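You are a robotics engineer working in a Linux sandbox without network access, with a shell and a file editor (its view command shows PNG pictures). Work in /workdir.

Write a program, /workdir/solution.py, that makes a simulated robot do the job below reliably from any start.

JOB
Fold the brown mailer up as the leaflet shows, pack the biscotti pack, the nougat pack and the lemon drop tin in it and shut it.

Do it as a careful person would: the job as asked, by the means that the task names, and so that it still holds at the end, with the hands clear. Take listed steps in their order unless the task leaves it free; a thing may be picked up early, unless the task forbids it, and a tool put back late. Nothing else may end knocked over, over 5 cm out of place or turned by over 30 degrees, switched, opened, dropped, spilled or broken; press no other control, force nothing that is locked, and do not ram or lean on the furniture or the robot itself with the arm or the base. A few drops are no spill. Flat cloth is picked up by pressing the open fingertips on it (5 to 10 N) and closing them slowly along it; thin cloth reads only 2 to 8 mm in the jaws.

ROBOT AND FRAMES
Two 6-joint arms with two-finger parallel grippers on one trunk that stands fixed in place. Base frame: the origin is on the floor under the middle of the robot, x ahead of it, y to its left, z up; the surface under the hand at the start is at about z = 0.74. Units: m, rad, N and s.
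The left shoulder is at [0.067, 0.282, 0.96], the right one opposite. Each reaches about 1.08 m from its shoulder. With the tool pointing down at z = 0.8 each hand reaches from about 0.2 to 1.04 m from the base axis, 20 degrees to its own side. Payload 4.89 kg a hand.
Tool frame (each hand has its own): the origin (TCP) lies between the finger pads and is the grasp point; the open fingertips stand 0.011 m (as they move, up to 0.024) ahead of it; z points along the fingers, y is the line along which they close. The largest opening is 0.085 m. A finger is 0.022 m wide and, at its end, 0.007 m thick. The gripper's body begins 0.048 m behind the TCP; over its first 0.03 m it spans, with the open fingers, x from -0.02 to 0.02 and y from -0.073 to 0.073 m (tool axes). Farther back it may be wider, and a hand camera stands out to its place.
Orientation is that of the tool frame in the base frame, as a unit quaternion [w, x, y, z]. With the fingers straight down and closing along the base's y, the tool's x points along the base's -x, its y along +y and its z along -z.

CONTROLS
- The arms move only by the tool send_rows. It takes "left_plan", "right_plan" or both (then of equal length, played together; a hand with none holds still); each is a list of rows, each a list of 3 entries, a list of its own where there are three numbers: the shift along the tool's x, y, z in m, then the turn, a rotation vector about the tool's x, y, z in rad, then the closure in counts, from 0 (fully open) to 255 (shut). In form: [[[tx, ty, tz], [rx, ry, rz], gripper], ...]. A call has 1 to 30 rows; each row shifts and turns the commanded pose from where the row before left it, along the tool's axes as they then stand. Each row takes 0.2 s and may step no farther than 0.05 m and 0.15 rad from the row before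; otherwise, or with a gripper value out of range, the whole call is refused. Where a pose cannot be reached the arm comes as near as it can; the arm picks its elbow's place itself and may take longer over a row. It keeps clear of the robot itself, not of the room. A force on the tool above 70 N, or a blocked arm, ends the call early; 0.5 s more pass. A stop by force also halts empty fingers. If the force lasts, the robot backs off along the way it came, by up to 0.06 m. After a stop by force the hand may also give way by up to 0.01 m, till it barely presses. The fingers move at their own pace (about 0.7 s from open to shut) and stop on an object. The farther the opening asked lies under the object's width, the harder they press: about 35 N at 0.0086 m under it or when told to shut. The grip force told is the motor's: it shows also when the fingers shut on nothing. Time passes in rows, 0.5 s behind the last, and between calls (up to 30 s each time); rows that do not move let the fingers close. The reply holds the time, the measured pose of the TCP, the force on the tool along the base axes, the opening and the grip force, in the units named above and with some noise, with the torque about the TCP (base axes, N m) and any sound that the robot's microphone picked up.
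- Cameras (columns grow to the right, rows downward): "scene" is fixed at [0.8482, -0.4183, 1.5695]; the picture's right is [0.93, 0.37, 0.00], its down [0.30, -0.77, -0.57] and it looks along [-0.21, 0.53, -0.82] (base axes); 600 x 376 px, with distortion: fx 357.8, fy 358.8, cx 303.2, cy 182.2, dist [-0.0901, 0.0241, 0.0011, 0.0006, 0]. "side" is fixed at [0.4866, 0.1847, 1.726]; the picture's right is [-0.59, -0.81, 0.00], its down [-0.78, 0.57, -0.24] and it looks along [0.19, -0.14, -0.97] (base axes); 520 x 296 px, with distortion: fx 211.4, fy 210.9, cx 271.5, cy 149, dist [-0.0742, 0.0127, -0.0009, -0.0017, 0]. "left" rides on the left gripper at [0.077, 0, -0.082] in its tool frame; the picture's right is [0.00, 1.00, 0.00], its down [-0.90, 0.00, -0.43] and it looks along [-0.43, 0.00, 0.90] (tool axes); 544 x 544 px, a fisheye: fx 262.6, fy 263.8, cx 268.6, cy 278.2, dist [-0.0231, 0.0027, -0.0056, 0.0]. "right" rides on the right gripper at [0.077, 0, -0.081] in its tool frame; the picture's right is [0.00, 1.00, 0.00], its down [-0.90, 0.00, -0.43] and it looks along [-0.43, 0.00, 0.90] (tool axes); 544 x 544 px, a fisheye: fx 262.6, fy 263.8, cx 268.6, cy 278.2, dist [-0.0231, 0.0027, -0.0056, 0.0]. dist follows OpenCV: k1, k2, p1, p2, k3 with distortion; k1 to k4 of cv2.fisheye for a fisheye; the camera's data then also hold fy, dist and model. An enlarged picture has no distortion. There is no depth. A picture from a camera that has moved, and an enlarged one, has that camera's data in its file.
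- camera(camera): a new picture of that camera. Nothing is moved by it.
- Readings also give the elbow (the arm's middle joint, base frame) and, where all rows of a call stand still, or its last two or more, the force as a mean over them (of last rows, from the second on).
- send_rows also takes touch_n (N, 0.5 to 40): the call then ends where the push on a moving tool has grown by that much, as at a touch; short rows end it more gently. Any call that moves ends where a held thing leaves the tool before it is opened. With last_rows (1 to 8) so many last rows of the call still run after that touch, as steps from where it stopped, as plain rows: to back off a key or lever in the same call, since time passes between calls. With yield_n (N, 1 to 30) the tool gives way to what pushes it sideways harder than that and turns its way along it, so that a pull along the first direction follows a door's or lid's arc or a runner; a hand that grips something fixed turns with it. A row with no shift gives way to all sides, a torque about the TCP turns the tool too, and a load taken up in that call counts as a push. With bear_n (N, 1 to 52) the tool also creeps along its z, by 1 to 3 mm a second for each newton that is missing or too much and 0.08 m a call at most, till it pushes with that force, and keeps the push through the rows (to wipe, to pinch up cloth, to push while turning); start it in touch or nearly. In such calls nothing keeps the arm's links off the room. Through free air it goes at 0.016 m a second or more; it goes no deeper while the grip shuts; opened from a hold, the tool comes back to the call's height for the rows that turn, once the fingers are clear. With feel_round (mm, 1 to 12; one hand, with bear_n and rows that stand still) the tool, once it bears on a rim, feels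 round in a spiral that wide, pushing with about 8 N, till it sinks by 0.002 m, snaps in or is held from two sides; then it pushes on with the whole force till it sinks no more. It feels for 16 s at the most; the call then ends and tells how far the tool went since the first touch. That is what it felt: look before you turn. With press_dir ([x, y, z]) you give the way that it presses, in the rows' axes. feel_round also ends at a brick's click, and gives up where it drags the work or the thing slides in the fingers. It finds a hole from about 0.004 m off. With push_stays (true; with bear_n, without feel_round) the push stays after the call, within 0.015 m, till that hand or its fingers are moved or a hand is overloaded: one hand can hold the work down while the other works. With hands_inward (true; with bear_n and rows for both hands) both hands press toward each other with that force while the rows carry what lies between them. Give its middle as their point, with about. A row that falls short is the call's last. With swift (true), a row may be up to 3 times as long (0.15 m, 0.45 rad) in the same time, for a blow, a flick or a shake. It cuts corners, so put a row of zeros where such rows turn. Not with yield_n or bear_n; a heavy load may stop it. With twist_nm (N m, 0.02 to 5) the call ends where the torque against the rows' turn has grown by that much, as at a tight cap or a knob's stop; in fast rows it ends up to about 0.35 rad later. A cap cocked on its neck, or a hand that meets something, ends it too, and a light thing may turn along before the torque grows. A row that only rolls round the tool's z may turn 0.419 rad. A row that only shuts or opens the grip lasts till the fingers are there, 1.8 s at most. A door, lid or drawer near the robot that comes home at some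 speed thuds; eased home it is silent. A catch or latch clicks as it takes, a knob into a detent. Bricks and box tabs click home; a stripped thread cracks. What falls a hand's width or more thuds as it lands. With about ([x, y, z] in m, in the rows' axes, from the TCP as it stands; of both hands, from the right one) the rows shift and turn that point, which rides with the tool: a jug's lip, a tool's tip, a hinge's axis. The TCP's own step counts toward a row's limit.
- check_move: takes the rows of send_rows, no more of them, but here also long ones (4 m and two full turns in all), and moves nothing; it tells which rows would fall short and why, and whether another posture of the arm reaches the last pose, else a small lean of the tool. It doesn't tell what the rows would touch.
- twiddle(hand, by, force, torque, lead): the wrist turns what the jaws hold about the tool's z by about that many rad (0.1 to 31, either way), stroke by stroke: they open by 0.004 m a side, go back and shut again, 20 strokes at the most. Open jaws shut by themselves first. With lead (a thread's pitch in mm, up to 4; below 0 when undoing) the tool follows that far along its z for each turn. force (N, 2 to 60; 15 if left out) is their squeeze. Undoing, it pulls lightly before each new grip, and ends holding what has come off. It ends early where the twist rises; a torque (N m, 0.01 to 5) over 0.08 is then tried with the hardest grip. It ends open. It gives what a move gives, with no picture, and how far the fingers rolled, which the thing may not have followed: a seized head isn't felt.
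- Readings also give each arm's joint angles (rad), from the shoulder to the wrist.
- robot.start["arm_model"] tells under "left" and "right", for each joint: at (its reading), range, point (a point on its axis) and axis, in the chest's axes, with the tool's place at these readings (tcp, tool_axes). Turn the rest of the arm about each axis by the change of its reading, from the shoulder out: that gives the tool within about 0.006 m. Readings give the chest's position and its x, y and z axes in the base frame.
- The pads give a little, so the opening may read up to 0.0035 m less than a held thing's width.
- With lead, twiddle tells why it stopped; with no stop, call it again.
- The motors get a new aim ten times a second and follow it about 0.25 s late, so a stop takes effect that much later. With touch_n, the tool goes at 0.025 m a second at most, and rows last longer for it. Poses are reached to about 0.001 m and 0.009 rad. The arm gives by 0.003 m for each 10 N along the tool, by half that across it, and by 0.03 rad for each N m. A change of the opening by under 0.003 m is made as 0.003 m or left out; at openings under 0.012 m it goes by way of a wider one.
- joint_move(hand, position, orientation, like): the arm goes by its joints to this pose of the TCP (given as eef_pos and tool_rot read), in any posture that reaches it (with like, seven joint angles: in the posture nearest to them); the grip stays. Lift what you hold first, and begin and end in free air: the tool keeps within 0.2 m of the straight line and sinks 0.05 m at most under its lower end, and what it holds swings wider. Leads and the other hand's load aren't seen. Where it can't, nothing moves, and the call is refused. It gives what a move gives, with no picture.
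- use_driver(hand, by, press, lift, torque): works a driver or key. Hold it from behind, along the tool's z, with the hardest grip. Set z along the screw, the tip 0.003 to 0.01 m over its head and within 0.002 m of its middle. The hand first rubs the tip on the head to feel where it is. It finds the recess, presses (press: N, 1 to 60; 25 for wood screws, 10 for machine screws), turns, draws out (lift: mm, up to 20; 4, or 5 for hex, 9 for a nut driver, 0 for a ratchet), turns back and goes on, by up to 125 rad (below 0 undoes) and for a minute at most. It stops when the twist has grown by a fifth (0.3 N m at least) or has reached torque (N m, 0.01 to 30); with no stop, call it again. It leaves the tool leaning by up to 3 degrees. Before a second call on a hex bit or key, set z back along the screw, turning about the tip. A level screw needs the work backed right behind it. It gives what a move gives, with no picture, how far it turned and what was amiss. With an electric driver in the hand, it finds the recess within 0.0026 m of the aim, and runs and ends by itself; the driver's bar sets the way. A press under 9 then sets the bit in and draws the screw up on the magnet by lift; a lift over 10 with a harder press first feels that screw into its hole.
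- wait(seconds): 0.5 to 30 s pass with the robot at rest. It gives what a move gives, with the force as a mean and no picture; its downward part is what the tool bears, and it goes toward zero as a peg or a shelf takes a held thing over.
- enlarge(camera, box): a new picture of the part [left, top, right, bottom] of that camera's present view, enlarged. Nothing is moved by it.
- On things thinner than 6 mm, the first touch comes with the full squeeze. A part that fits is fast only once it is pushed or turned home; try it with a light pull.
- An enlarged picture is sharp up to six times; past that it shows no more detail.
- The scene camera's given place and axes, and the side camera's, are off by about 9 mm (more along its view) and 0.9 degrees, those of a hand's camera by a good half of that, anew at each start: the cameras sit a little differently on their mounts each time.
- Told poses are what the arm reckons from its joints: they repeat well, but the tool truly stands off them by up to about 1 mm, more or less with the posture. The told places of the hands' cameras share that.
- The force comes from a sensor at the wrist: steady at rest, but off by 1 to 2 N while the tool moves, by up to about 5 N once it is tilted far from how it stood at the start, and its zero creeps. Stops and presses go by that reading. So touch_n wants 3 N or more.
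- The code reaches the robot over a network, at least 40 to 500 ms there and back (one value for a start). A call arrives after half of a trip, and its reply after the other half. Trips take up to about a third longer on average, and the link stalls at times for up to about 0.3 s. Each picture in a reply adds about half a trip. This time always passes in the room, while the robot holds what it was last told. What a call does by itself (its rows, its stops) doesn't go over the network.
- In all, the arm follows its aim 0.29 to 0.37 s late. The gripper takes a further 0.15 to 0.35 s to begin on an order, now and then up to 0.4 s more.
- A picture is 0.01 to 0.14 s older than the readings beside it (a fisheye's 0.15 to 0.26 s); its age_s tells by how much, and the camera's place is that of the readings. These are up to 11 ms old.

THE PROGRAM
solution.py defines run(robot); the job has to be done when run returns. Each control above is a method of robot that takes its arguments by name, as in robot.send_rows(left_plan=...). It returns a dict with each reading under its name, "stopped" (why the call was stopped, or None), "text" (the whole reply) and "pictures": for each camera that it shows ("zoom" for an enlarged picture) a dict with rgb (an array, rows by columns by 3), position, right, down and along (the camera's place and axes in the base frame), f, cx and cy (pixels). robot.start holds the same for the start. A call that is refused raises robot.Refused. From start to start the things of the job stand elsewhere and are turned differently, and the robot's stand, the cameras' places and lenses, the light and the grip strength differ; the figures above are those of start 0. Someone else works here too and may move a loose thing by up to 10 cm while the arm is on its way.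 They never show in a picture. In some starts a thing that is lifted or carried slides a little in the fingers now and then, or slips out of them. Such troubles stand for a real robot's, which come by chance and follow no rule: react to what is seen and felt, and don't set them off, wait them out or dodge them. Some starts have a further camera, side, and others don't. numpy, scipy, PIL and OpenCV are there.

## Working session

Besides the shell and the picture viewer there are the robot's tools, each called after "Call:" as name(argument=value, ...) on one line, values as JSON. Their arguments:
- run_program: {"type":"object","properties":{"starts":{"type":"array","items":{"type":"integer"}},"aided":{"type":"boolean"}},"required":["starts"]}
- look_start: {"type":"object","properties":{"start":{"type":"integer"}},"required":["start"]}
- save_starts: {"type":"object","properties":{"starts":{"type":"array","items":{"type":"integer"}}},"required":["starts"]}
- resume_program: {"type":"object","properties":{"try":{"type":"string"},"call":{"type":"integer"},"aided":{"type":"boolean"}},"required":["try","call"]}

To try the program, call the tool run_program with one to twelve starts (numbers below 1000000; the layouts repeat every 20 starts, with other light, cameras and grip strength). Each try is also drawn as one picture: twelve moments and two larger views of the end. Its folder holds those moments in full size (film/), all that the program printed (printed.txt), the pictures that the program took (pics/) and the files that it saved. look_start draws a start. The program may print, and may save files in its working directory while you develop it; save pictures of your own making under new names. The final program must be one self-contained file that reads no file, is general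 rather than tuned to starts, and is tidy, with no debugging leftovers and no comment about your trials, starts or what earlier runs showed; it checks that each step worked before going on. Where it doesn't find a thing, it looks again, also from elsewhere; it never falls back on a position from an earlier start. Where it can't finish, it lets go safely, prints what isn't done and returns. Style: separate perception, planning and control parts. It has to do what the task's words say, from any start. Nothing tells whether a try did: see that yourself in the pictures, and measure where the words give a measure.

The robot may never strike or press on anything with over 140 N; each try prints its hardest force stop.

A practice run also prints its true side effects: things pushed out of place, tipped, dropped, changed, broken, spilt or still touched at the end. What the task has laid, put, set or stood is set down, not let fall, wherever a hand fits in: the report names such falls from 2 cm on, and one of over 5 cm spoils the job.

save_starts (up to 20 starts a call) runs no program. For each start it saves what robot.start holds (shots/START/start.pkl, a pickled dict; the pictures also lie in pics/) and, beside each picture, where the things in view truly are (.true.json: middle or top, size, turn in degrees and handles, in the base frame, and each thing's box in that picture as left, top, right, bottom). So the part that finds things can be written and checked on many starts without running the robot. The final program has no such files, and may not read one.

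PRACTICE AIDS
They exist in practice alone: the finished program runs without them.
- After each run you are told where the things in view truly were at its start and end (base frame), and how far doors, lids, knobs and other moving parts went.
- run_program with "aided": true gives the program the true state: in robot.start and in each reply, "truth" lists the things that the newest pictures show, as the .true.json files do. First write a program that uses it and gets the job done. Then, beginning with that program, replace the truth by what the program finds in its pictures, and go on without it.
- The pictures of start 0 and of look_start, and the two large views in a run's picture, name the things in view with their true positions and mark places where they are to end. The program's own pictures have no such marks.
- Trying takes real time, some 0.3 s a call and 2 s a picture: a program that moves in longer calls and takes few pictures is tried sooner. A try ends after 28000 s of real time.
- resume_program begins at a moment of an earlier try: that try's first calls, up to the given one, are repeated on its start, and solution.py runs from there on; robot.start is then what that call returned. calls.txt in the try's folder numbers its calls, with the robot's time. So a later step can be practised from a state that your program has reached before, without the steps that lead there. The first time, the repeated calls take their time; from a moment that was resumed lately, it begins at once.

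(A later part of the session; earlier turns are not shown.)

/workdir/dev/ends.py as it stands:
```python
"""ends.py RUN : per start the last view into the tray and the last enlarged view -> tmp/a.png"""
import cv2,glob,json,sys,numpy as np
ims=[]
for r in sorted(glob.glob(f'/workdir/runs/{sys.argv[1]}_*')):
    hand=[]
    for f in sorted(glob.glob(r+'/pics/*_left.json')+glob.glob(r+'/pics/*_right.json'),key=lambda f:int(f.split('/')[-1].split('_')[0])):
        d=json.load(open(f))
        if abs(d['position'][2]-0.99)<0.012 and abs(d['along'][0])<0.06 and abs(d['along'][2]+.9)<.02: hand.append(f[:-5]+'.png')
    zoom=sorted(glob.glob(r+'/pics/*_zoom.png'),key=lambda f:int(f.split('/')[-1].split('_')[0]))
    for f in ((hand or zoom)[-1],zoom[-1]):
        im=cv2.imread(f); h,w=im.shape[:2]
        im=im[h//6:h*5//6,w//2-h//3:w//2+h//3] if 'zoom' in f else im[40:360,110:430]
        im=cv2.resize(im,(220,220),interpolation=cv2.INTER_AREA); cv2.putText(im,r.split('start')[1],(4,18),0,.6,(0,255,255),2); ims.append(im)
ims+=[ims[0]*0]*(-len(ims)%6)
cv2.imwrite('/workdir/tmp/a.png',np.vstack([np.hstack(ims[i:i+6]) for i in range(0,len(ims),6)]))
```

Call:
run_program(starts=[70003,70005,70006,70007,70009,70012,70015,70019])

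```text
start 70003: the program ran to its end; ended at 887 s after 527 calls; force stops 0; side effects: none; picture: runs/080_start70003/film.png
truly, at the start (base frame, m): brown mailer middle [0.543, 0.061, 0.741], turned -61.0 degrees; biscotti pack middle [0.453, 0.393, 0.751], turned -165.0 degrees; brown mailer inside top [0.546, 0.063, 0.743], turned -61.0 degrees; nougat pack middle [0.59, 0.365, 0.749], turned -154.0 degrees; lemon drop tin middle [0.591, -0.251, 0.75], turned 14.0 degrees; brown mailer right inner wall middle [0.635, -0.107, 0.741], turned to 0.0 degrees (shut 90.0, open 0.0); brown mailer right wall top middle [0.62, -0.079, 0.741], turned to 0.0 degrees (shut 90.0, open 0.0); brown mailer left lid wing middle [0.635, 0.235, 0.741], turned to 0.0 degrees (shut 90.0, open 0.0); brown mailer left back ear middle [0.557, 0.204, 0.741], turned to 0.0 degrees (shut 90.0, open 0.0); brown mailer left inner wall middle [0.451, 0.229, 0.741], turned to 0.0 degrees (shut 90.0, open 0.0); brown mailer right outer wall middle [0.604, -0.051, 0.741], turned to -0.0 degrees (shut 90.0, open 0.0); brown mailer left wall top middle [0.466, 0.201, 0.741], turned to 0.0 degrees (shut 90.0, open 0.0); brown mailer right front ear middle [0.528, -0.082, 0.741], turned to -0.0 degrees (shut 90.0, open 0.0); brown mailer right back ear middle [0.671, -0.004, 0.741], turned to 0.0 degrees (shut 90.0, open 0.0); brown mailer left outer wall middle [0.481, 0.173, 0.741], turned to -0.0 degrees (shut 90.0, open 0.0); brown mailer right lid wing middle [0.74, 0.046, 0.741], turned to 0.0 degrees (shut 90.0, open 0.0)
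truly, at the end (base frame, m): brown mailer middle [0.514, 0.081, 0.741], turned -87.0 degrees; biscotti pack middle [0.513, 0.105, 0.754], turned 92.0 degrees; brown mailer inside top [0.518, 0.081, 0.743], turned -87.0 degrees; nougat pack middle [0.51, 0.106, 0.774], turned 93.0 degrees; lemon drop tin middle [0.517, 0.022, 0.753], turned 60.0 degrees; brown mailer left wall top middle [0.51, 0.176, 0.799], turned to 93.5 degrees (shut 90.0, open 0.0); brown mailer right wall top middle [0.519, -0.015, 0.799], turned to 92.9 degrees (shut 90.0, open 0.0); brown mailer left outer wall middle [0.51, 0.179, 0.771], turned to 89.5 degrees (shut 90.0, open 0.0); brown mailer right front ear middle [0.488, -0.016, 0.769], turned to 89.5 degrees (shut 90.0, open 0.0); brown mailer left front ear middle [0.479, 0.174, 0.769], turned to 89.5 degrees (shut 90.0, open 0.0); brown mailer right outer wall middle [0.519, -0.018, 0.771], turned to 89.5 degrees (shut 90.0, open 0.0); brown mailer left lid wing middle [0.511, 0.168, 0.776], turned to 89.0 degrees (shut 90.0, open 0.0); brown mailer left inner wall middle [0.51, 0.172, 0.771], turned to 85.8 degrees (shut 90.0, open 0.0); brown mailer right lid wing middle [0.519, -0.007, 0.776], turned to 89.1 degrees (shut 90.0, open 0.0); brown mailer right inner wall middle [0.519, -0.011, 0.771], turned to 86.3 degrees (shut 90.0, open 0.0); brown mailer left back ear middle [0.54, 0.177, 0.769], turned to 89.5 degrees (shut 90.0, open 0.0)
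truly, parts that move: brown mailer right inner wall turns from 90 (shut) to 0 (open) degrees: 0 at the start, 0 to 102.9 on the way, 86.3 at the end; brown mailer right wall top turns from 90 (shut) to 0 (open) degrees: 0 at the start, 0 to 95 on the way, 92.9 at the end; brown mailer left lid wing turns from 90 (shut) to 0 (open) degrees: 0 at the start, 0 to 150.5 on the way, 89 at the end; brown mailer left back ear turns from 90 (shut) to 0 (open) degrees: 0 at the start, -1.3 to 147.2 on the way, 89.5 at the end; brown mailer left inner wall turns from 90 (shut) to 0 (open) degrees: 0 at the start, -1.4 to 99.7 on the way, 85.8 at the end; brown mailer right outer wall turns from 90 (shut) to 0 (open) degrees: -0 at the start, -0 to 90.4 on the way, 89.5 at the end; brown mailer left wall top turns from 90 (shut) to 0 (open) degrees: 0 at the start, -1.9 to 98.2 on the way, 93.5 at the end; brown mailer right front ear turns from 90 (shut) to 0 (open) degrees: -0 at the start, -7.7 to 150.2 on the way, 89.5 at the end
The mailer is folded, packed and shut.

start 70005: the program ran to its end; ended at 1033 s after 569 calls; force stops 0; side effects: none; picture: runs/080_start70005/film.png
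truly, at the start (base frame, m): brown mailer middle [0.581, 0.019, 0.741], turned 59.0 degrees; biscotti pack middle [0.532, 0.403, 0.751], turned 130.0 degrees; brown mailer inside top [0.577, 0.021, 0.743], turned 59.0 degrees; nougat pack middle [0.503, 0.286, 0.749], turned -6.0 degrees; lemon drop tin middle [0.648, -0.183, 0.75], turned 89.0 degrees; brown mailer left front ear middle [0.59, -0.125, 0.741], turned to -0.0 degrees (shut 90.0, open 0.0); brown mailer left wall top middle [0.499, -0.119, 0.741], turned to 0.0 degrees (shut 90.0, open 0.0); brown mailer left inner wall middle [0.482, -0.146, 0.741], turned to 0.0 degrees (shut 90.0, open 0.0); brown mailer left outer wall middle [0.515, -0.091, 0.741], turned to -0.0 degrees (shut 90.0, open 0.0); brown mailer front wall middle [0.652, -0.024, 0.741], turned to 0.0 degrees (shut 90.0, open 0.0); brown mailer left back ear middle [0.45, -0.041, 0.741], turned to 0.0 degrees (shut 90.0, open 0.0); brown mailer right lid wing middle [0.495, 0.196, 0.741], turned to 0.0 degrees (shut 90.0, open 0.0); brown mailer back wall middle [0.509, 0.061, 0.741], turned to -0.0 degrees (shut 90.0, open 0.0); brown mailer right inner wall middle [0.679, 0.183, 0.741], turned to 0.0 degrees (shut 90.0, open 0.0); brown mailer right front ear middle [0.712, 0.078, 0.741], turned to -0.0 degrees (shut 90.0, open 0.0); brown mailer right back ear middle [0.572, 0.162, 0.741], turned to 0.0 degrees (shut 90.0, open 0.0)
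truly, at the end (base frame, m): brown mailer middle [0.57, -0.002, 0.741], turned -89.0 degrees; biscotti pack middle [0.569, 0.023, 0.754], turned 90.0 degrees; brown mailer inside top [0.574, -0.002, 0.743], turned -89.0 degrees; nougat pack middle [0.567, 0.023, 0.774], turned -89.0 degrees; lemon drop tin middle [0.57, -0.059, 0.753], turned 90.0 degrees; brown mailer left wall top middle [0.568, 0.094, 0.799], turned to 93.1 degrees (shut 90.0, open 0.0); brown mailer right wall top middle [0.572, -0.097, 0.799], turned to 92.7 degrees (shut 90.0, open 0.0); brown mailer left outer wall middle [0.568, 0.097, 0.771], turned to 89.5 degrees (shut 90.0, open 0.0); brown mailer right front ear middle [0.541, -0.097, 0.769], turned to 89.5 degrees (shut 90.0, open 0.0); brown mailer right outer wall middle [0.572, -0.1, 0.771], turned to 89.5 degrees (shut 90.0, open 0.0); brown mailer left front ear middle [0.537, 0.093, 0.769], turned to 89.5 degrees (shut 90.0, open 0.0); brown mailer left lid wing middle [0.569, 0.086, 0.776], turned to 89.1 degrees (shut 90.0, open 0.0); brown mailer right lid wing middle [0.572, -0.089, 0.776], turned to 89.6 degrees (shut 90.0, open 0.0); brown mailer left inner wall middle [0.568, 0.09, 0.771], turned to 86.2 degrees (shut 90.0, open 0.0); brown mailer right inner wall middle [0.572, -0.093, 0.771], turned to 86.6 degrees (shut 90.0, open 0.0); brown mailer left back ear middle [0.598, 0.094, 0.769], turned to 89.5 degrees (shut 90.0, open 0.0)
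truly, parts that move: brown mailer left front ear turns from 90 (shut) to 0 (open) degrees: -0 at the start, -8.7 to 148.4 on the way, 89.5 at the end; brown mailer left wall top turns from 90 (shut) to 0 (open) degrees: 0 at the start, -1.8 to 98.2 on the way, 93.1 at the end; brown mailer left inner wall turns from 90 (shut) to 0 (open) degrees: 0 at the start, -1.3 to 108 on the way, 86.2 at the end; brown mailer left outer wall turns from 90 (shut) to 0 (open) degrees: -0 at the start, -7.5 to 90.4 on the way, 89.5 at the end; brown mailer front wall turns from 90 (shut) to 0 (open) degrees: 0 at the start, 0 to 140.6 on the way, 89.3 at the end; brown mailer left back ear turns from 90 (shut) to 0 (open) degrees: 0 at the start, -1.3 to 150.8 on the way, 89.5 at the end; brown mailer right lid wing turns from 90 (shut) to 0 (open) degrees: 0 at the start, 0 to 151.4 on the way, 89.6 at the end; brown mailer back wall turns from 90 (shut) to 0 (open) degrees: -0 at the start, -0 to 91.2 on the way, 91.1 at the end
The mailer is folded, packed and shut.

start 70006: the program ran to its end; ended at 843 s after 558 calls; force stops 0; side effects: none; picture: runs/080_start70006/film.png
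truly, at the start (base frame, m): brown mailer middle [0.558, -0.014, 0.741], turned 10.0 degrees; biscotti pack middle [0.36, 0.312, 0.751], turned 112.0 degrees; brown mailer inside top [0.557, -0.01, 0.743], turned 10.0 degrees; nougat pack middle [0.564, 0.405, 0.749], turned 99.0 degrees; lemon drop tin middle [0.52, -0.301, 0.75], turned 175.0 degrees; brown mailer front wall middle [0.573, -0.095, 0.741], turned to 0.0 degrees (shut 90.0, open 0.0); brown mailer right front ear middle [0.689, -0.073, 0.741], turned to -0.0 degrees (shut 90.0, open 0.0); brown mailer left front ear middle [0.456, -0.116, 0.741], turned to -0.0 degrees (shut 90.0, open 0.0); brown mailer tuck flap middle [0.514, 0.224, 0.741], turned to -0.0 degrees (shut 90.0, open 0.0); brown mailer right outer wall middle [0.683, 0.009, 0.741], turned to -0.0 degrees (shut 90.0, open 0.0); brown mailer right wall top middle [0.715, 0.015, 0.741], turned to 0.0 degrees (shut 90.0, open 0.0); brown mailer right inner wall middle [0.746, 0.021, 0.741], turned to 0.0 degrees (shut 90.0, open 0.0); brown mailer lid middle [0.528, 0.148, 0.741], turned to -0.0 degrees (shut 90.0, open 0.0); brown mailer left outer wall middle [0.433, -0.037, 0.741], turned to -0.0 degrees (shut 90.0, open 0.0); brown mailer right lid wing middle [0.635, 0.168, 0.741], turned to 0.0 degrees (shut 90.0, open 0.0); brown mailer left lid wing middle [0.422, 0.129, 0.741], turned to 0.0 degrees (shut 90.0, open 0.0)
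truly, at the end (base frame, m): brown mailer middle [0.518, -0.001, 0.741], turned -85.0 degrees; biscotti pack middle [0.515, 0.022, 0.754], turned 95.0 degrees; brown mailer inside top [0.522, -0.001, 0.743], turned -85.0 degrees; nougat pack middle [0.514, 0.022, 0.774], turned 95.0 degrees; lemon drop tin middle [0.522, -0.059, 0.753], turned 176.0 degrees; brown mailer left wall top middle [0.51, 0.094, 0.799], turned to 93.3 degrees (shut 90.0, open 0.0); brown mailer right wall top middle [0.526, -0.096, 0.799], turned to 92.8 degrees (shut 90.0, open 0.0); brown mailer left outer wall middle [0.51, 0.097, 0.771], turned to 89.5 degrees (shut 90.0, open 0.0); brown mailer right front ear middle [0.495, -0.098, 0.769], turned to 89.5 degrees (shut 90.0, open 0.0); brown mailer left front ear middle [0.479, 0.091, 0.769], turned to 89.5 degrees (shut 90.0, open 0.0); brown mailer right outer wall middle [0.526, -0.099, 0.771], turned to 89.5 degrees (shut 90.0, open 0.0); brown mailer left lid wing middle [0.511, 0.086, 0.776], turned to 88.9 degrees (shut 90.0, open 0.0); brown mailer left inner wall middle [0.51, 0.09, 0.771], turned to 86.0 degrees (shut 90.0, open 0.0); brown mailer right lid wing middle [0.526, -0.088, 0.776], turned to 88.9 degrees (shut 90.0, open 0.0); brown mailer right inner wall middle [0.525, -0.092, 0.771], turned to 86.5 degrees (shut 90.0, open 0.0); brown mailer left back ear middle [0.54, 0.096, 0.769], turned to 89.5 degrees (shut 90.0, open 0.0)
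truly, parts that move: brown mailer front wall turns from 90 (shut) to 0 (open) degrees: 0 at the start, 0 to 140 on the way, 89.3 at the end; brown mailer right front ear turns from 90 (shut) to 0 (open) degrees: -0 at the start, -7.5 to 149.7 on the way, 89.5 at the end; brown mailer left front ear turns from 90 (shut) to 0 (open) degrees: -0 at the start, -7.5 to 148.6 on the way, 89.5 at the end; brown mailer tuck flap turns from 90 (shut) to 0 (open) degrees: -0 at the start, -0.8 to 118 on the way, 88.3 at the end; brown mailer right outer wall turns from 90 (shut) to 0 (open) degrees: -0 at the start, -0 to 90.4 on the way, 89.5 at the end; brown mailer right wall top turns from 90 (shut) to 0 (open) degrees: 0 at the start, 0 to 94.9 on the way, 92.8 at the end; brown mailer right inner wall turns from 90 (shut) to 0 (open) degrees: 0 at the start, 0 to 110.3 on the way, 86.5 at the end; brown mailer lid turns from 90 (shut) to 0 (open) degrees: -0 at the start, -38.1 to 91.3 on the way, 91.2 at the end
While trying to pack the biscotti pack: the biscotti pack slipped from the left hand.
While trying to pack the nougat pack: the nougat pack slipped from the left hand.
The mailer is folded, packed and shut.

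start 70007: the program ran to its end; ended at 1036 s after 546 calls; force stops 0; side effects: none; picture: runs/080_start70007/film.png
truly, at the start (base frame, m): brown mailer middle [0.612, 0.142, 0.741], turned 70.0 degrees; biscotti pack middle [0.596, 0.422, 0.751], turned -11.0 degrees; brown mailer inside top [0.608, 0.143, 0.743], turned 70.0 degrees; nougat pack middle [0.469, 0.418, 0.749], turned 94.0 degrees; lemon drop tin middle [0.513, -0.133, 0.75], turned 115.0 degrees; brown mailer right inner wall middle [0.676, 0.323, 0.741], turned to 0.0 degrees (shut 90.0, open 0.0); brown mailer right wall top middle [0.666, 0.293, 0.741], turned to 0.0 degrees (shut 90.0, open 0.0); brown mailer right back ear middle [0.575, 0.281, 0.741], turned to 0.0 degrees (shut 90.0, open 0.0); brown mailer left inner wall middle [0.547, -0.038, 0.741], turned to 0.0 degrees (shut 90.0, open 0.0); brown mailer right outer wall middle [0.655, 0.262, 0.741], turned to -0.0 degrees (shut 90.0, open 0.0); brown mailer left wall top middle [0.558, -0.009, 0.741], turned to 0.0 degrees (shut 90.0, open 0.0); brown mailer right lid wing middle [0.493, 0.3, 0.741], turned to 0.0 degrees (shut 90.0, open 0.0); brown mailer left front ear middle [0.649, 0.003, 0.741], turned to -0.0 degrees (shut 90.0, open 0.0); brown mailer left outer wall middle [0.569, 0.022, 0.741], turned to -0.0 degrees (shut 90.0, open 0.0); brown mailer right front ear middle [0.729, 0.226, 0.741], turned to -0.0 degrees (shut 90.0, open 0.0); brown mailer left back ear middle [0.495, 0.058, 0.741], turned to 0.0 degrees (shut 90.0, open 0.0)
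truly, at the end (base frame, m): brown mailer middle [0.486, 0.002, 0.741], turned -89.0 degrees; biscotti pack middle [0.485, 0.027, 0.754], turned -89.0 degrees; brown mailer inside top [0.49, 0.002, 0.743], turned -89.0 degrees; nougat pack middle [0.484, 0.027, 0.774], turned 91.0 degrees; lemon drop tin middle [0.487, -0.055, 0.753], turned 117.0 degrees; brown mailer right wall top middle [0.488, -0.094, 0.799], turned to 92.8 degrees (shut 90.0, open 0.0); brown mailer left wall top middle [0.484, 0.097, 0.799], turned to 93.3 degrees (shut 90.0, open 0.0); brown mailer right front ear middle [0.457, -0.094, 0.769], turned to 89.5 degrees (shut 90.0, open 0.0); brown mailer right outer wall middle [0.488, -0.097, 0.771], turned to 89.5 degrees (shut 90.0, open 0.0); brown mailer left outer wall middle [0.484, 0.1, 0.771], turned to 89.5 degrees (shut 90.0, open 0.0); brown mailer left front ear middle [0.454, 0.096, 0.769], turned to 89.5 degrees (shut 90.0, open 0.0); brown mailer right lid wing middle [0.488, -0.086, 0.776], turned to 89.1 degrees (shut 90.0, open 0.0); brown mailer left lid wing middle [0.485, 0.089, 0.776], turned to 89.5 degrees (shut 90.0, open 0.0); brown mailer right inner wall middle [0.488, -0.09, 0.771], turned to 86.5 degrees (shut 90.0, open 0.0); brown mailer left inner wall middle [0.484, 0.093, 0.771], turned to 86.0 degrees (shut 90.0, open 0.0); brown mailer left back ear middle [0.514, 0.097, 0.769], turned to 89.5 degrees (shut 90.0, open 0.0)
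truly, parts that move: brown mailer right inner wall turns from 90 (shut) to 0 (open) degrees: 0 at the start, 0 to 110.2 on the way, 86.5 at the end; brown mailer right wall top turns from 90 (shut) to 0 (open) degrees: 0 at the start, 0 to 95 on the way, 92.8 at the end; brown mailer right back ear turns from 90 (shut) to 0 (open) degrees: 0 at the start, -1.2 to 144.3 on the way, 89.5 at the end; brown mailer left inner wall turns from 90 (shut) to 0 (open) degrees: 0 at the start, -1.5 to 107.9 on the way, 86 at the end; brown mailer right outer wall turns from 90 (shut) to 0 (open) degrees: -0 at the start, -0 to 90.4 on the way, 89.5 at the end; brown mailer left wall top turns from 90 (shut) to 0 (open) degrees: 0 at the start, -2 to 98.8 on the way, 93.3 at the end; brown mailer right lid wing turns from 90 (shut) to 0 (open) degrees: 0 at the start, 0 to 150.3 on the way, 89.1 at the end; brown mailer left front ear turns from 90 (shut) to 0 (open) degrees: -0 at the start, -8.2 to 146.5 on the way, 89.5 at the end
The mailer is folded, packed and shut.

start 70009: the program ran to its end; ended at 993 s after 553 calls; force stops 0; side effects: none; picture: runs/080_start70009/film.png
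truly, at the start (base frame, m): brown mailer middle [0.502, -0.081, 0.741], turned -96.0 degrees; biscotti pack middle [0.502, 0.238, 0.751], turned -51.0 degrees; brown mailer inside top [0.506, -0.082, 0.743], turned -96.0 degrees; nougat pack middle [0.657, 0.202, 0.749], turned -138.0 degrees; lemon drop tin middle [0.657, -0.325, 0.75], turned 26.0 degrees; brown mailer left inner wall middle [0.522, 0.109, 0.741], turned to 0.0 degrees (shut 90.0, open 0.0); brown mailer right back ear middle [0.571, -0.208, 0.741], turned to 0.0 degrees (shut 90.0, open 0.0); brown mailer right wall top middle [0.485, -0.24, 0.741], turned to 0.0 degrees (shut 90.0, open 0.0); brown mailer right outer wall middle [0.489, -0.208, 0.741], turned to -0.0 degrees (shut 90.0, open 0.0); brown mailer left wall top middle [0.518, 0.078, 0.741], turned to 0.0 degrees (shut 90.0, open 0.0); brown mailer right inner wall middle [0.482, -0.272, 0.741], turned to 0.0 degrees (shut 90.0, open 0.0); brown mailer right lid wing middle [0.655, -0.206, 0.741], turned to 0.0 degrees (shut 90.0, open 0.0); brown mailer left outer wall middle [0.515, 0.046, 0.741], turned to -0.0 degrees (shut 90.0, open 0.0); brown mailer back wall middle [0.585, -0.09, 0.741], turned to -0.0 degrees (shut 90.0, open 0.0); brown mailer left front ear middle [0.433, 0.045, 0.741], turned to -0.0 degrees (shut 90.0, open 0.0); brown mailer right front ear middle [0.408, -0.191, 0.741], turned to -0.0 degrees (shut 90.0, open 0.0)
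truly, at the end (base frame, m): brown mailer middle [0.517, -0.021, 0.741], turned -87.0 degrees; biscotti pack middle [0.515, 0.002, 0.754], turned -87.0 degrees; brown mailer inside top [0.521, -0.021, 0.743], turned -87.0 degrees; nougat pack middle [0.514, 0.004, 0.774], turned 93.0 degrees; brown mailer left wall top middle [0.513, 0.074, 0.799], turned to 93.4 degrees (shut 90.0, open 0.0); brown mailer right wall top middle [0.522, -0.116, 0.799], turned to 92.5 degrees (shut 90.0, open 0.0); brown mailer right front ear middle [0.491, -0.117, 0.769], turned to 89.5 degrees (shut 90.0, open 0.0); brown mailer left outer wall middle [0.513, 0.078, 0.771], turned to 89.5 degrees (shut 90.0, open 0.0); brown mailer left front ear middle [0.482, 0.073, 0.769], turned to 89.5 degrees (shut 90.0, open 0.0); brown mailer right outer wall middle [0.522, -0.119, 0.771], turned to 89.5 degrees (shut 90.0, open 0.0); brown mailer left lid wing middle [0.514, 0.066, 0.776], turned to 90.0 degrees (shut 90.0, open 0.0); brown mailer left inner wall middle [0.513, 0.07, 0.771], turned to 85.9 degrees (shut 90.0, open 0.0); brown mailer right lid wing middle [0.522, -0.108, 0.776], turned to 89.2 degrees (shut 90.0, open 0.0); brown mailer right inner wall middle [0.522, -0.112, 0.771], turned to 86.8 degrees (shut 90.0, open 0.0); brown mailer left back ear middle [0.543, 0.076, 0.769], turned to 89.5 degrees (shut 90.0, open 0.0); brown mailer right back ear middle [0.552, -0.114, 0.769], turned to 89.5 degrees (shut 90.0, open 0.0)
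truly, parts that move: brown mailer left inner wall turns from 90 (shut) to 0 (open) degrees: 0 at the start, -1 to 106.7 on the way, 85.9 at the end; brown mailer right back ear turns from 90 (shut) to 0 (open) degrees: 0 at the start, -1.1 to 142.9 on the way, 89.5 at the end; brown mailer right wall top turns from 90 (shut) to 0 (open) degrees: 0 at the start, 0 to 95 on the way, 92.5 at the end; brown mailer right outer wall turns from 90 (shut) to 0 (open) degrees: -0 at the start, -0 to 90.4 on the way, 89.5 at the end; brown mailer left wall top turns from 90 (shut) to 0 (open) degrees: 0 at the start, -1.5 to 98.2 on the way, 93.4 at the end; brown mailer right inner wall turns from 90 (shut) to 0 (open) degrees: 0 at the start, 0 to 110 on the way, 86.8 at the end; brown mailer right lid wing turns from 90 (shut) to 0 (open) degrees: 0 at the start, 0 to 150.6 on the way, 89.2 at the end; brown mailer left outer wall turns from 90 (shut) to 0 (open) degrees: -0 at the start, -6.5 to 90.4 on the way, 89.5 at the end
While trying to pack the lemon drop tin: the lemon drop tin slipped from the right hand.
The mailer is folded, packed and shut.

start 70012: the program ran to its end; ended at 861 s after 529 calls; force stops 0; side effects: none; picture: runs/080_start70012/film.png
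truly, at the start (base frame, m): brown mailer middle [0.589, 0.145, 0.741], turned -87.0 degrees; biscotti pack middle [0.762, 0.471, 0.751], turned -133.0 degrees; brown mailer inside top [0.593, 0.145, 0.743], turned -87.0 degrees; nougat pack middle [0.606, 0.496, 0.749], turned -27.0 degrees; lemon drop tin middle [0.714, -0.056, 0.75], turned 91.0 degrees; brown mailer left inner wall middle [0.58, 0.336, 0.741], turned to 0.0 degrees (shut 90.0, open 0.0); brown mailer left wall top middle [0.582, 0.305, 0.741], turned to 0.0 degrees (shut 90.0, open 0.0); brown mailer right inner wall middle [0.599, -0.046, 0.741], turned to 0.0 degrees (shut 90.0, open 0.0); brown mailer left outer wall middle [0.583, 0.272, 0.741], turned to -0.0 degrees (shut 90.0, open 0.0); brown mailer right wall top middle [0.597, -0.015, 0.741], turned to 0.0 degrees (shut 90.0, open 0.0); brown mailer right outer wall middle [0.596, 0.018, 0.741], turned to -0.0 degrees (shut 90.0, open 0.0); brown mailer right front ear middle [0.514, 0.023, 0.741], turned to -0.0 degrees (shut 90.0, open 0.0); brown mailer left front ear middle [0.502, 0.259, 0.741], turned to -0.0 degrees (shut 90.0, open 0.0); brown mailer left back ear middle [0.665, 0.268, 0.741], turned to 0.0 degrees (shut 90.0, open 0.0); brown mailer right back ear middle [0.677, 0.031, 0.741], turned to 0.0 degrees (shut 90.0, open 0.0); brown mailer left lid wing middle [0.749, 0.261, 0.741], turned to 0.0 degrees (shut 90.0, open 0.0)
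truly, at the end (base frame, m): brown mailer middle [0.567, 0.002, 0.741], turned -89.0 degrees; biscotti pack middle [0.565, 0.027, 0.754], turned -90.0 degrees; brown mailer inside top [0.571, 0.002, 0.743], turned -89.0 degrees; nougat pack middle [0.564, 0.025, 0.774], turned -90.0 degrees; lemon drop tin middle [0.566, -0.056, 0.753], turned 91.0 degrees; brown mailer right wall top middle [0.568, -0.093, 0.799], turned to 92.9 degrees (shut 90.0, open 0.0); brown mailer left wall top middle [0.566, 0.097, 0.799], turned to 93.3 degrees (shut 90.0, open 0.0); brown mailer right front ear middle [0.537, -0.094, 0.769], turned to 89.5 degrees (shut 90.0, open 0.0); brown mailer right outer wall middle [0.568, -0.097, 0.771], turned to 89.5 degrees (shut 90.0, open 0.0); brown mailer left outer wall middle [0.566, 0.1, 0.771], turned to 89.5 degrees (shut 90.0, open 0.0); brown mailer left front ear middle [0.535, 0.097, 0.769], turned to 89.5 degrees (shut 90.0, open 0.0); brown mailer right lid wing middle [0.568, -0.085, 0.776], turned to 90.2 degrees (shut 90.0, open 0.0); brown mailer left lid wing middle [0.566, 0.089, 0.776], turned to 88.9 degrees (shut 90.0, open 0.0); brown mailer right inner wall middle [0.568, -0.09, 0.771], turned to 86.4 degrees (shut 90.0, open 0.0); brown mailer left inner wall middle [0.566, 0.093, 0.771], turned to 85.9 degrees (shut 90.0, open 0.0); brown mailer left back ear middle [0.595, 0.097, 0.769], turned to 89.5 degrees (shut 90.0, open 0.0)
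truly, parts that move: brown mailer left inner wall turns from 90 (shut) to 0 (open) degrees: 0 at the start, -1.5 to 106.5 on the way, 85.9 at the end; brown mailer left wall top turns from 90 (shut) to 0 (open) degrees: 0 at the start, -1.9 to 98.4 on the way, 93.3 at the end; brown mailer right inner wall turns from 90 (shut) to 0 (open) degrees: 0 at the start, 0 to 110.8 on the way, 86.4 at the end; brown mailer left outer wall turns from 90 (shut) to 0 (open) degrees: -0 at the start, -6.8 to 90.4 on the way, 89.5 at the end; brown mailer right wall top turns from 90 (shut) to 0 (open) degrees: 0 at the start, 0 to 95 on the way, 92.9 at the end; brown mailer right outer wall turns from 90 (shut) to 0 (open) degrees: -0 at the start, -0 to 90.4 on the way, 89.5 at the end; brown mailer right front ear turns from 90 (shut) to 0 (open) degrees: -0 at the start, -9.1 to 149.8 on the way, 89.5 at the end; brown mailer left front ear turns from 90 (shut) to 0 (open) degrees: -0 at the start, -9.1 to 147 on the way, 89.5 at the end
The mailer is folded, packed and shut.

start 70015: the program ran to its end; ended at 808 s after 520 calls; force stops 0; side effects: none; picture: runs/080_start70015/film.png
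truly, at the start (base frame, m): brown mailer middle [0.473, -0.095, 0.741], turned -105.0 degrees; biscotti pack middle [0.702, 0.121, 0.751], turned -148.0 degrees; brown mailer inside top [0.477, -0.096, 0.743], turned -105.0 degrees; nougat pack middle [0.598, 0.169, 0.749], turned -84.0 degrees; lemon drop tin middle [0.701, -0.291, 0.75], turned 170.0 degrees; brown mailer right lid wing middle [0.604, -0.243, 0.741], turned to 0.0 degrees (shut 90.0, open 0.0); brown mailer right back ear middle [0.521, -0.231, 0.741], turned to 0.0 degrees (shut 90.0, open 0.0); brown mailer tuck flap middle [0.707, -0.158, 0.741], turned to -0.0 degrees (shut 90.0, open 0.0); brown mailer lid middle [0.632, -0.138, 0.741], turned to -0.0 degrees (shut 90.0, open 0.0); brown mailer back wall middle [0.553, -0.117, 0.741], turned to -0.0 degrees (shut 90.0, open 0.0); brown mailer right wall top middle [0.431, -0.249, 0.741], turned to 0.0 degrees (shut 90.0, open 0.0); brown mailer right inner wall middle [0.423, -0.28, 0.741], turned to 0.0 degrees (shut 90.0, open 0.0); brown mailer right outer wall middle [0.44, -0.218, 0.741], turned to -0.0 degrees (shut 90.0, open 0.0); brown mailer left inner wall middle [0.523, 0.09, 0.741], turned to 0.0 degrees (shut 90.0, open 0.0); brown mailer left lid wing middle [0.661, -0.034, 0.741], turned to 0.0 degrees (shut 90.0, open 0.0); brown mailer left wall top middle [0.515, 0.059, 0.741], turned to 0.0 degrees (shut 90.0, open 0.0)
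truly, at the end (base frame, m): brown mailer middle [0.506, -0.002, 0.741], turned -87.0 degrees; biscotti pack middle [0.503, 0.021, 0.754], turned 92.0 degrees; brown mailer inside top [0.51, -0.002, 0.743], turned -87.0 degrees; nougat pack middle [0.502, 0.022, 0.774], turned -88.0 degrees; lemon drop tin middle [0.508, -0.06, 0.753], turned -143.0 degrees; brown mailer left wall top middle [0.501, 0.093, 0.799], turned to 93.4 degrees (shut 90.0, open 0.0); brown mailer right wall top middle [0.51, -0.097, 0.799], turned to 92.8 degrees (shut 90.0, open 0.0); brown mailer left outer wall middle [0.501, 0.097, 0.771], turned to 89.5 degrees (shut 90.0, open 0.0); brown mailer right front ear middle [0.479, -0.098, 0.769], turned to 89.5 degrees (shut 90.0, open 0.0); brown mailer left front ear middle [0.471, 0.092, 0.769], turned to 89.5 degrees (shut 90.0, open 0.0); brown mailer right outer wall middle [0.51, -0.1, 0.771], turned to 89.5 degrees (shut 90.0, open 0.0); brown mailer left lid wing middle [0.503, 0.086, 0.776], turned to 89.0 degrees (shut 90.0, open 0.0); brown mailer left inner wall middle [0.502, 0.09, 0.771], turned to 85.9 degrees (shut 90.0, open 0.0); brown mailer right lid wing middle [0.51, -0.089, 0.776], turned to 89.4 degrees (shut 90.0, open 0.0); brown mailer right inner wall middle [0.51, -0.093, 0.771], turned to 86.4 degrees (shut 90.0, open 0.0); brown mailer left back ear middle [0.531, 0.095, 0.769], turned to 89.5 degrees (shut 90.0, open 0.0)
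truly, parts that move: brown mailer right lid wing turns from 90 (shut) to 0 (open) degrees: 0 at the start, 0 to 152.1 on the way, 89.4 at the end; brown mailer right back ear turns from 90 (shut) to 0 (open) degrees: 0 at the start, -1.1 to 142.6 on the way, 89.5 at the end; brown mailer tuck flap turns from 90 (shut) to 0 (open) degrees: -0 at the start, -1.4 to 118.1 on the way, 88.3 at the end; brown mailer lid turns from 90 (shut) to 0 (open) degrees: -0 at the start, -37.8 to 91.3 on the way, 91.2 at the end; brown mailer back wall turns from 90 (shut) to 0 (open) degrees: -0 at the start, -0 to 91.2 on the way, 91.1 at the end; brown mailer right wall top turns from 90 (shut) to 0 (open) degrees: 0 at the start, 0 to 94.9 on the way, 92.8 at the end; brown mailer right inner wall turns from 90 (shut) to 0 (open) degrees: 0 at the start, 0 to 103.4 on the way, 86.4 at the end; brown mailer right outer wall turns from 90 (shut) to 0 (open) degrees: -0 at the start, -0 to 90.4 on the way, 89.5 at the end
The mailer is folded, packed and shut.

start 70019: the program ran to its end; ended at 1032 s after 694 calls; force stops 0; side effects: none; picture: runs/080_start70019/film.png
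truly, at the start (base frame, m): brown mailer middle [0.616, -0.067, 0.741], turned -93.0 degrees; biscotti pack middle [0.58, 0.219, 0.751], turned -58.0 degrees; brown mailer inside top [0.62, -0.068, 0.743], turned -93.0 degrees; nougat pack middle [0.767, 0.113, 0.749], turned 177.0 degrees; lemon drop tin middle [0.811, -0.312, 0.75], turned 165.0 degrees; brown mailer right inner wall middle [0.606, -0.259, 0.741], turned to 0.0 degrees (shut 90.0, open 0.0); brown mailer right wall top middle [0.607, -0.227, 0.741], turned to 0.0 degrees (shut 90.0, open 0.0); brown mailer right front ear middle [0.528, -0.181, 0.741], turned to -0.0 degrees (shut 90.0, open 0.0); brown mailer right outer wall middle [0.609, -0.195, 0.741], turned to -0.0 degrees (shut 90.0, open 0.0); brown mailer left inner wall middle [0.627, 0.124, 0.741], turned to 0.0 degrees (shut 90.0, open 0.0); brown mailer left wall top middle [0.625, 0.092, 0.741], turned to 0.0 degrees (shut 90.0, open 0.0); brown mailer right back ear middle [0.691, -0.19, 0.741], turned to 0.0 degrees (shut 90.0, open 0.0); brown mailer left outer wall middle [0.623, 0.06, 0.741], turned to -0.0 degrees (shut 90.0, open 0.0); brown mailer front wall middle [0.533, -0.063, 0.741], turned to 0.0 degrees (shut 90.0, open 0.0); brown mailer left back ear middle [0.704, 0.047, 0.741], turned to 0.0 degrees (shut 90.0, open 0.0); brown mailer left lid wing middle [0.787, 0.032, 0.741], turned to 0.0 degrees (shut 90.0, open 0.0)
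truly, at the end (base frame, m): brown mailer middle [0.56, 0.001, 0.741], turned -87.0 degrees; biscotti pack middle [0.558, 0.025, 0.754], turned -87.0 degrees; brown mailer inside top [0.564, 0.001, 0.743], turned -87.0 degrees; nougat pack middle [0.557, 0.025, 0.774], turned 93.0 degrees; lemon drop tin middle [0.642, -0.041, 0.75], turned -38.0 degrees; brown mailer left lid wing middle [0.628, 0.113, 0.849], turned to 0.0 degrees (shut 90.0, open 0.0); brown mailer right lid wing middle [0.638, -0.104, 0.849], turned to 0.0 degrees (shut 90.0, open 0.0); brown mailer left wall top middle [0.556, 0.096, 0.799], turned to 93.5 degrees (shut 90.0, open 0.0); brown mailer right wall top middle [0.565, -0.094, 0.799], turned to 93.1 degrees (shut 90.0, open 0.0); brown mailer right front ear middle [0.534, -0.096, 0.769], turned to 89.5 degrees (shut 90.0, open 0.0); brown mailer left outer wall middle [0.555, 0.099, 0.771], turned to 89.5 degrees (shut 90.0, open 0.0); brown mailer right outer wall middle [0.565, -0.097, 0.771], turned to 89.5 degrees (shut 90.0, open 0.0); brown mailer left front ear middle [0.525, 0.094, 0.769], turned to 89.5 degrees (shut 90.0, open 0.0); brown mailer left inner wall middle [0.556, 0.092, 0.771], turned to 85.8 degrees (shut 90.0, open 0.0); brown mailer right inner wall middle [0.565, -0.09, 0.771], turned to 86.2 degrees (shut 90.0, open 0.0); brown mailer left back ear middle [0.586, 0.097, 0.77], turned to 89.5 degrees (shut 90.0, open 0.0)
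truly, parts that move: brown mailer right inner wall turns from 90 (shut) to 0 (open) degrees: 0 at the start, 0 to 103 on the way, 86.2 at the end; brown mailer right wall top turns from 90 (shut) to 0 (open) degrees: 0 at the start, 0 to 94.7 on the way, 93.1 at the end; brown mailer right front ear turns from 90 (shut) to 0 (open) degrees: -0 at the start, -9.1 to 150 on the way, 89.5 at the end; brown mailer right outer wall turns from 90 (shut) to 0 (open) degrees: -0 at the start, -0 to 90.4 on the way, 89.5 at the end; brown mailer left inner wall turns from 90 (shut) to 0 (open) degrees: 0 at the start, -1.2 to 99.8 on the way, 85.8 at the end; brown mailer left wall top turns from 90 (shut) to 0 (open) degrees: 0 at the start, -1.8 to 98.2 on the way, 93.5 at the end; brown mailer right back ear turns from 90 (shut) to 0 (open) degrees: 0 at the start, -0.7 to 144.1 on the way, 89.5 at the end; brown mailer left outer wall turns from 90 (shut) to 0 (open) degrees: -0 at the start, -6.8 to 90.4 on the way, 89.5 at the end
While trying to bring the blank to the workplace: the biscotti pack slipped from the left hand.
While trying to pack the lemon drop tin: the lemon drop tin slipped from the right hand.
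While trying to pack the lemon drop tin: the lemon drop tin is not in sight.
While trying to pack the lemon drop tin: the lemon drop tin is not in sight.
While trying to pack the lemon drop tin: the lemon drop tin is not in sight.
While trying to pack the lemon drop tin: the lemon drop tin is not in sight.
While trying to pack the lemon drop tin: the lemon drop tin is not in sight.
While trying to pack the lemon drop tin: the lemon drop tin is not in sight.
While trying to pack the lemon drop tin: the lemon drop tin is not in sight.
Not done: pack the lemon drop tin; fold the left wing in; fold the right wing in; fold the tuck flap; shut the lid.
```

```bash
cd /workdir; python3 dev/ends.py 080
```

```text
(no output)
```

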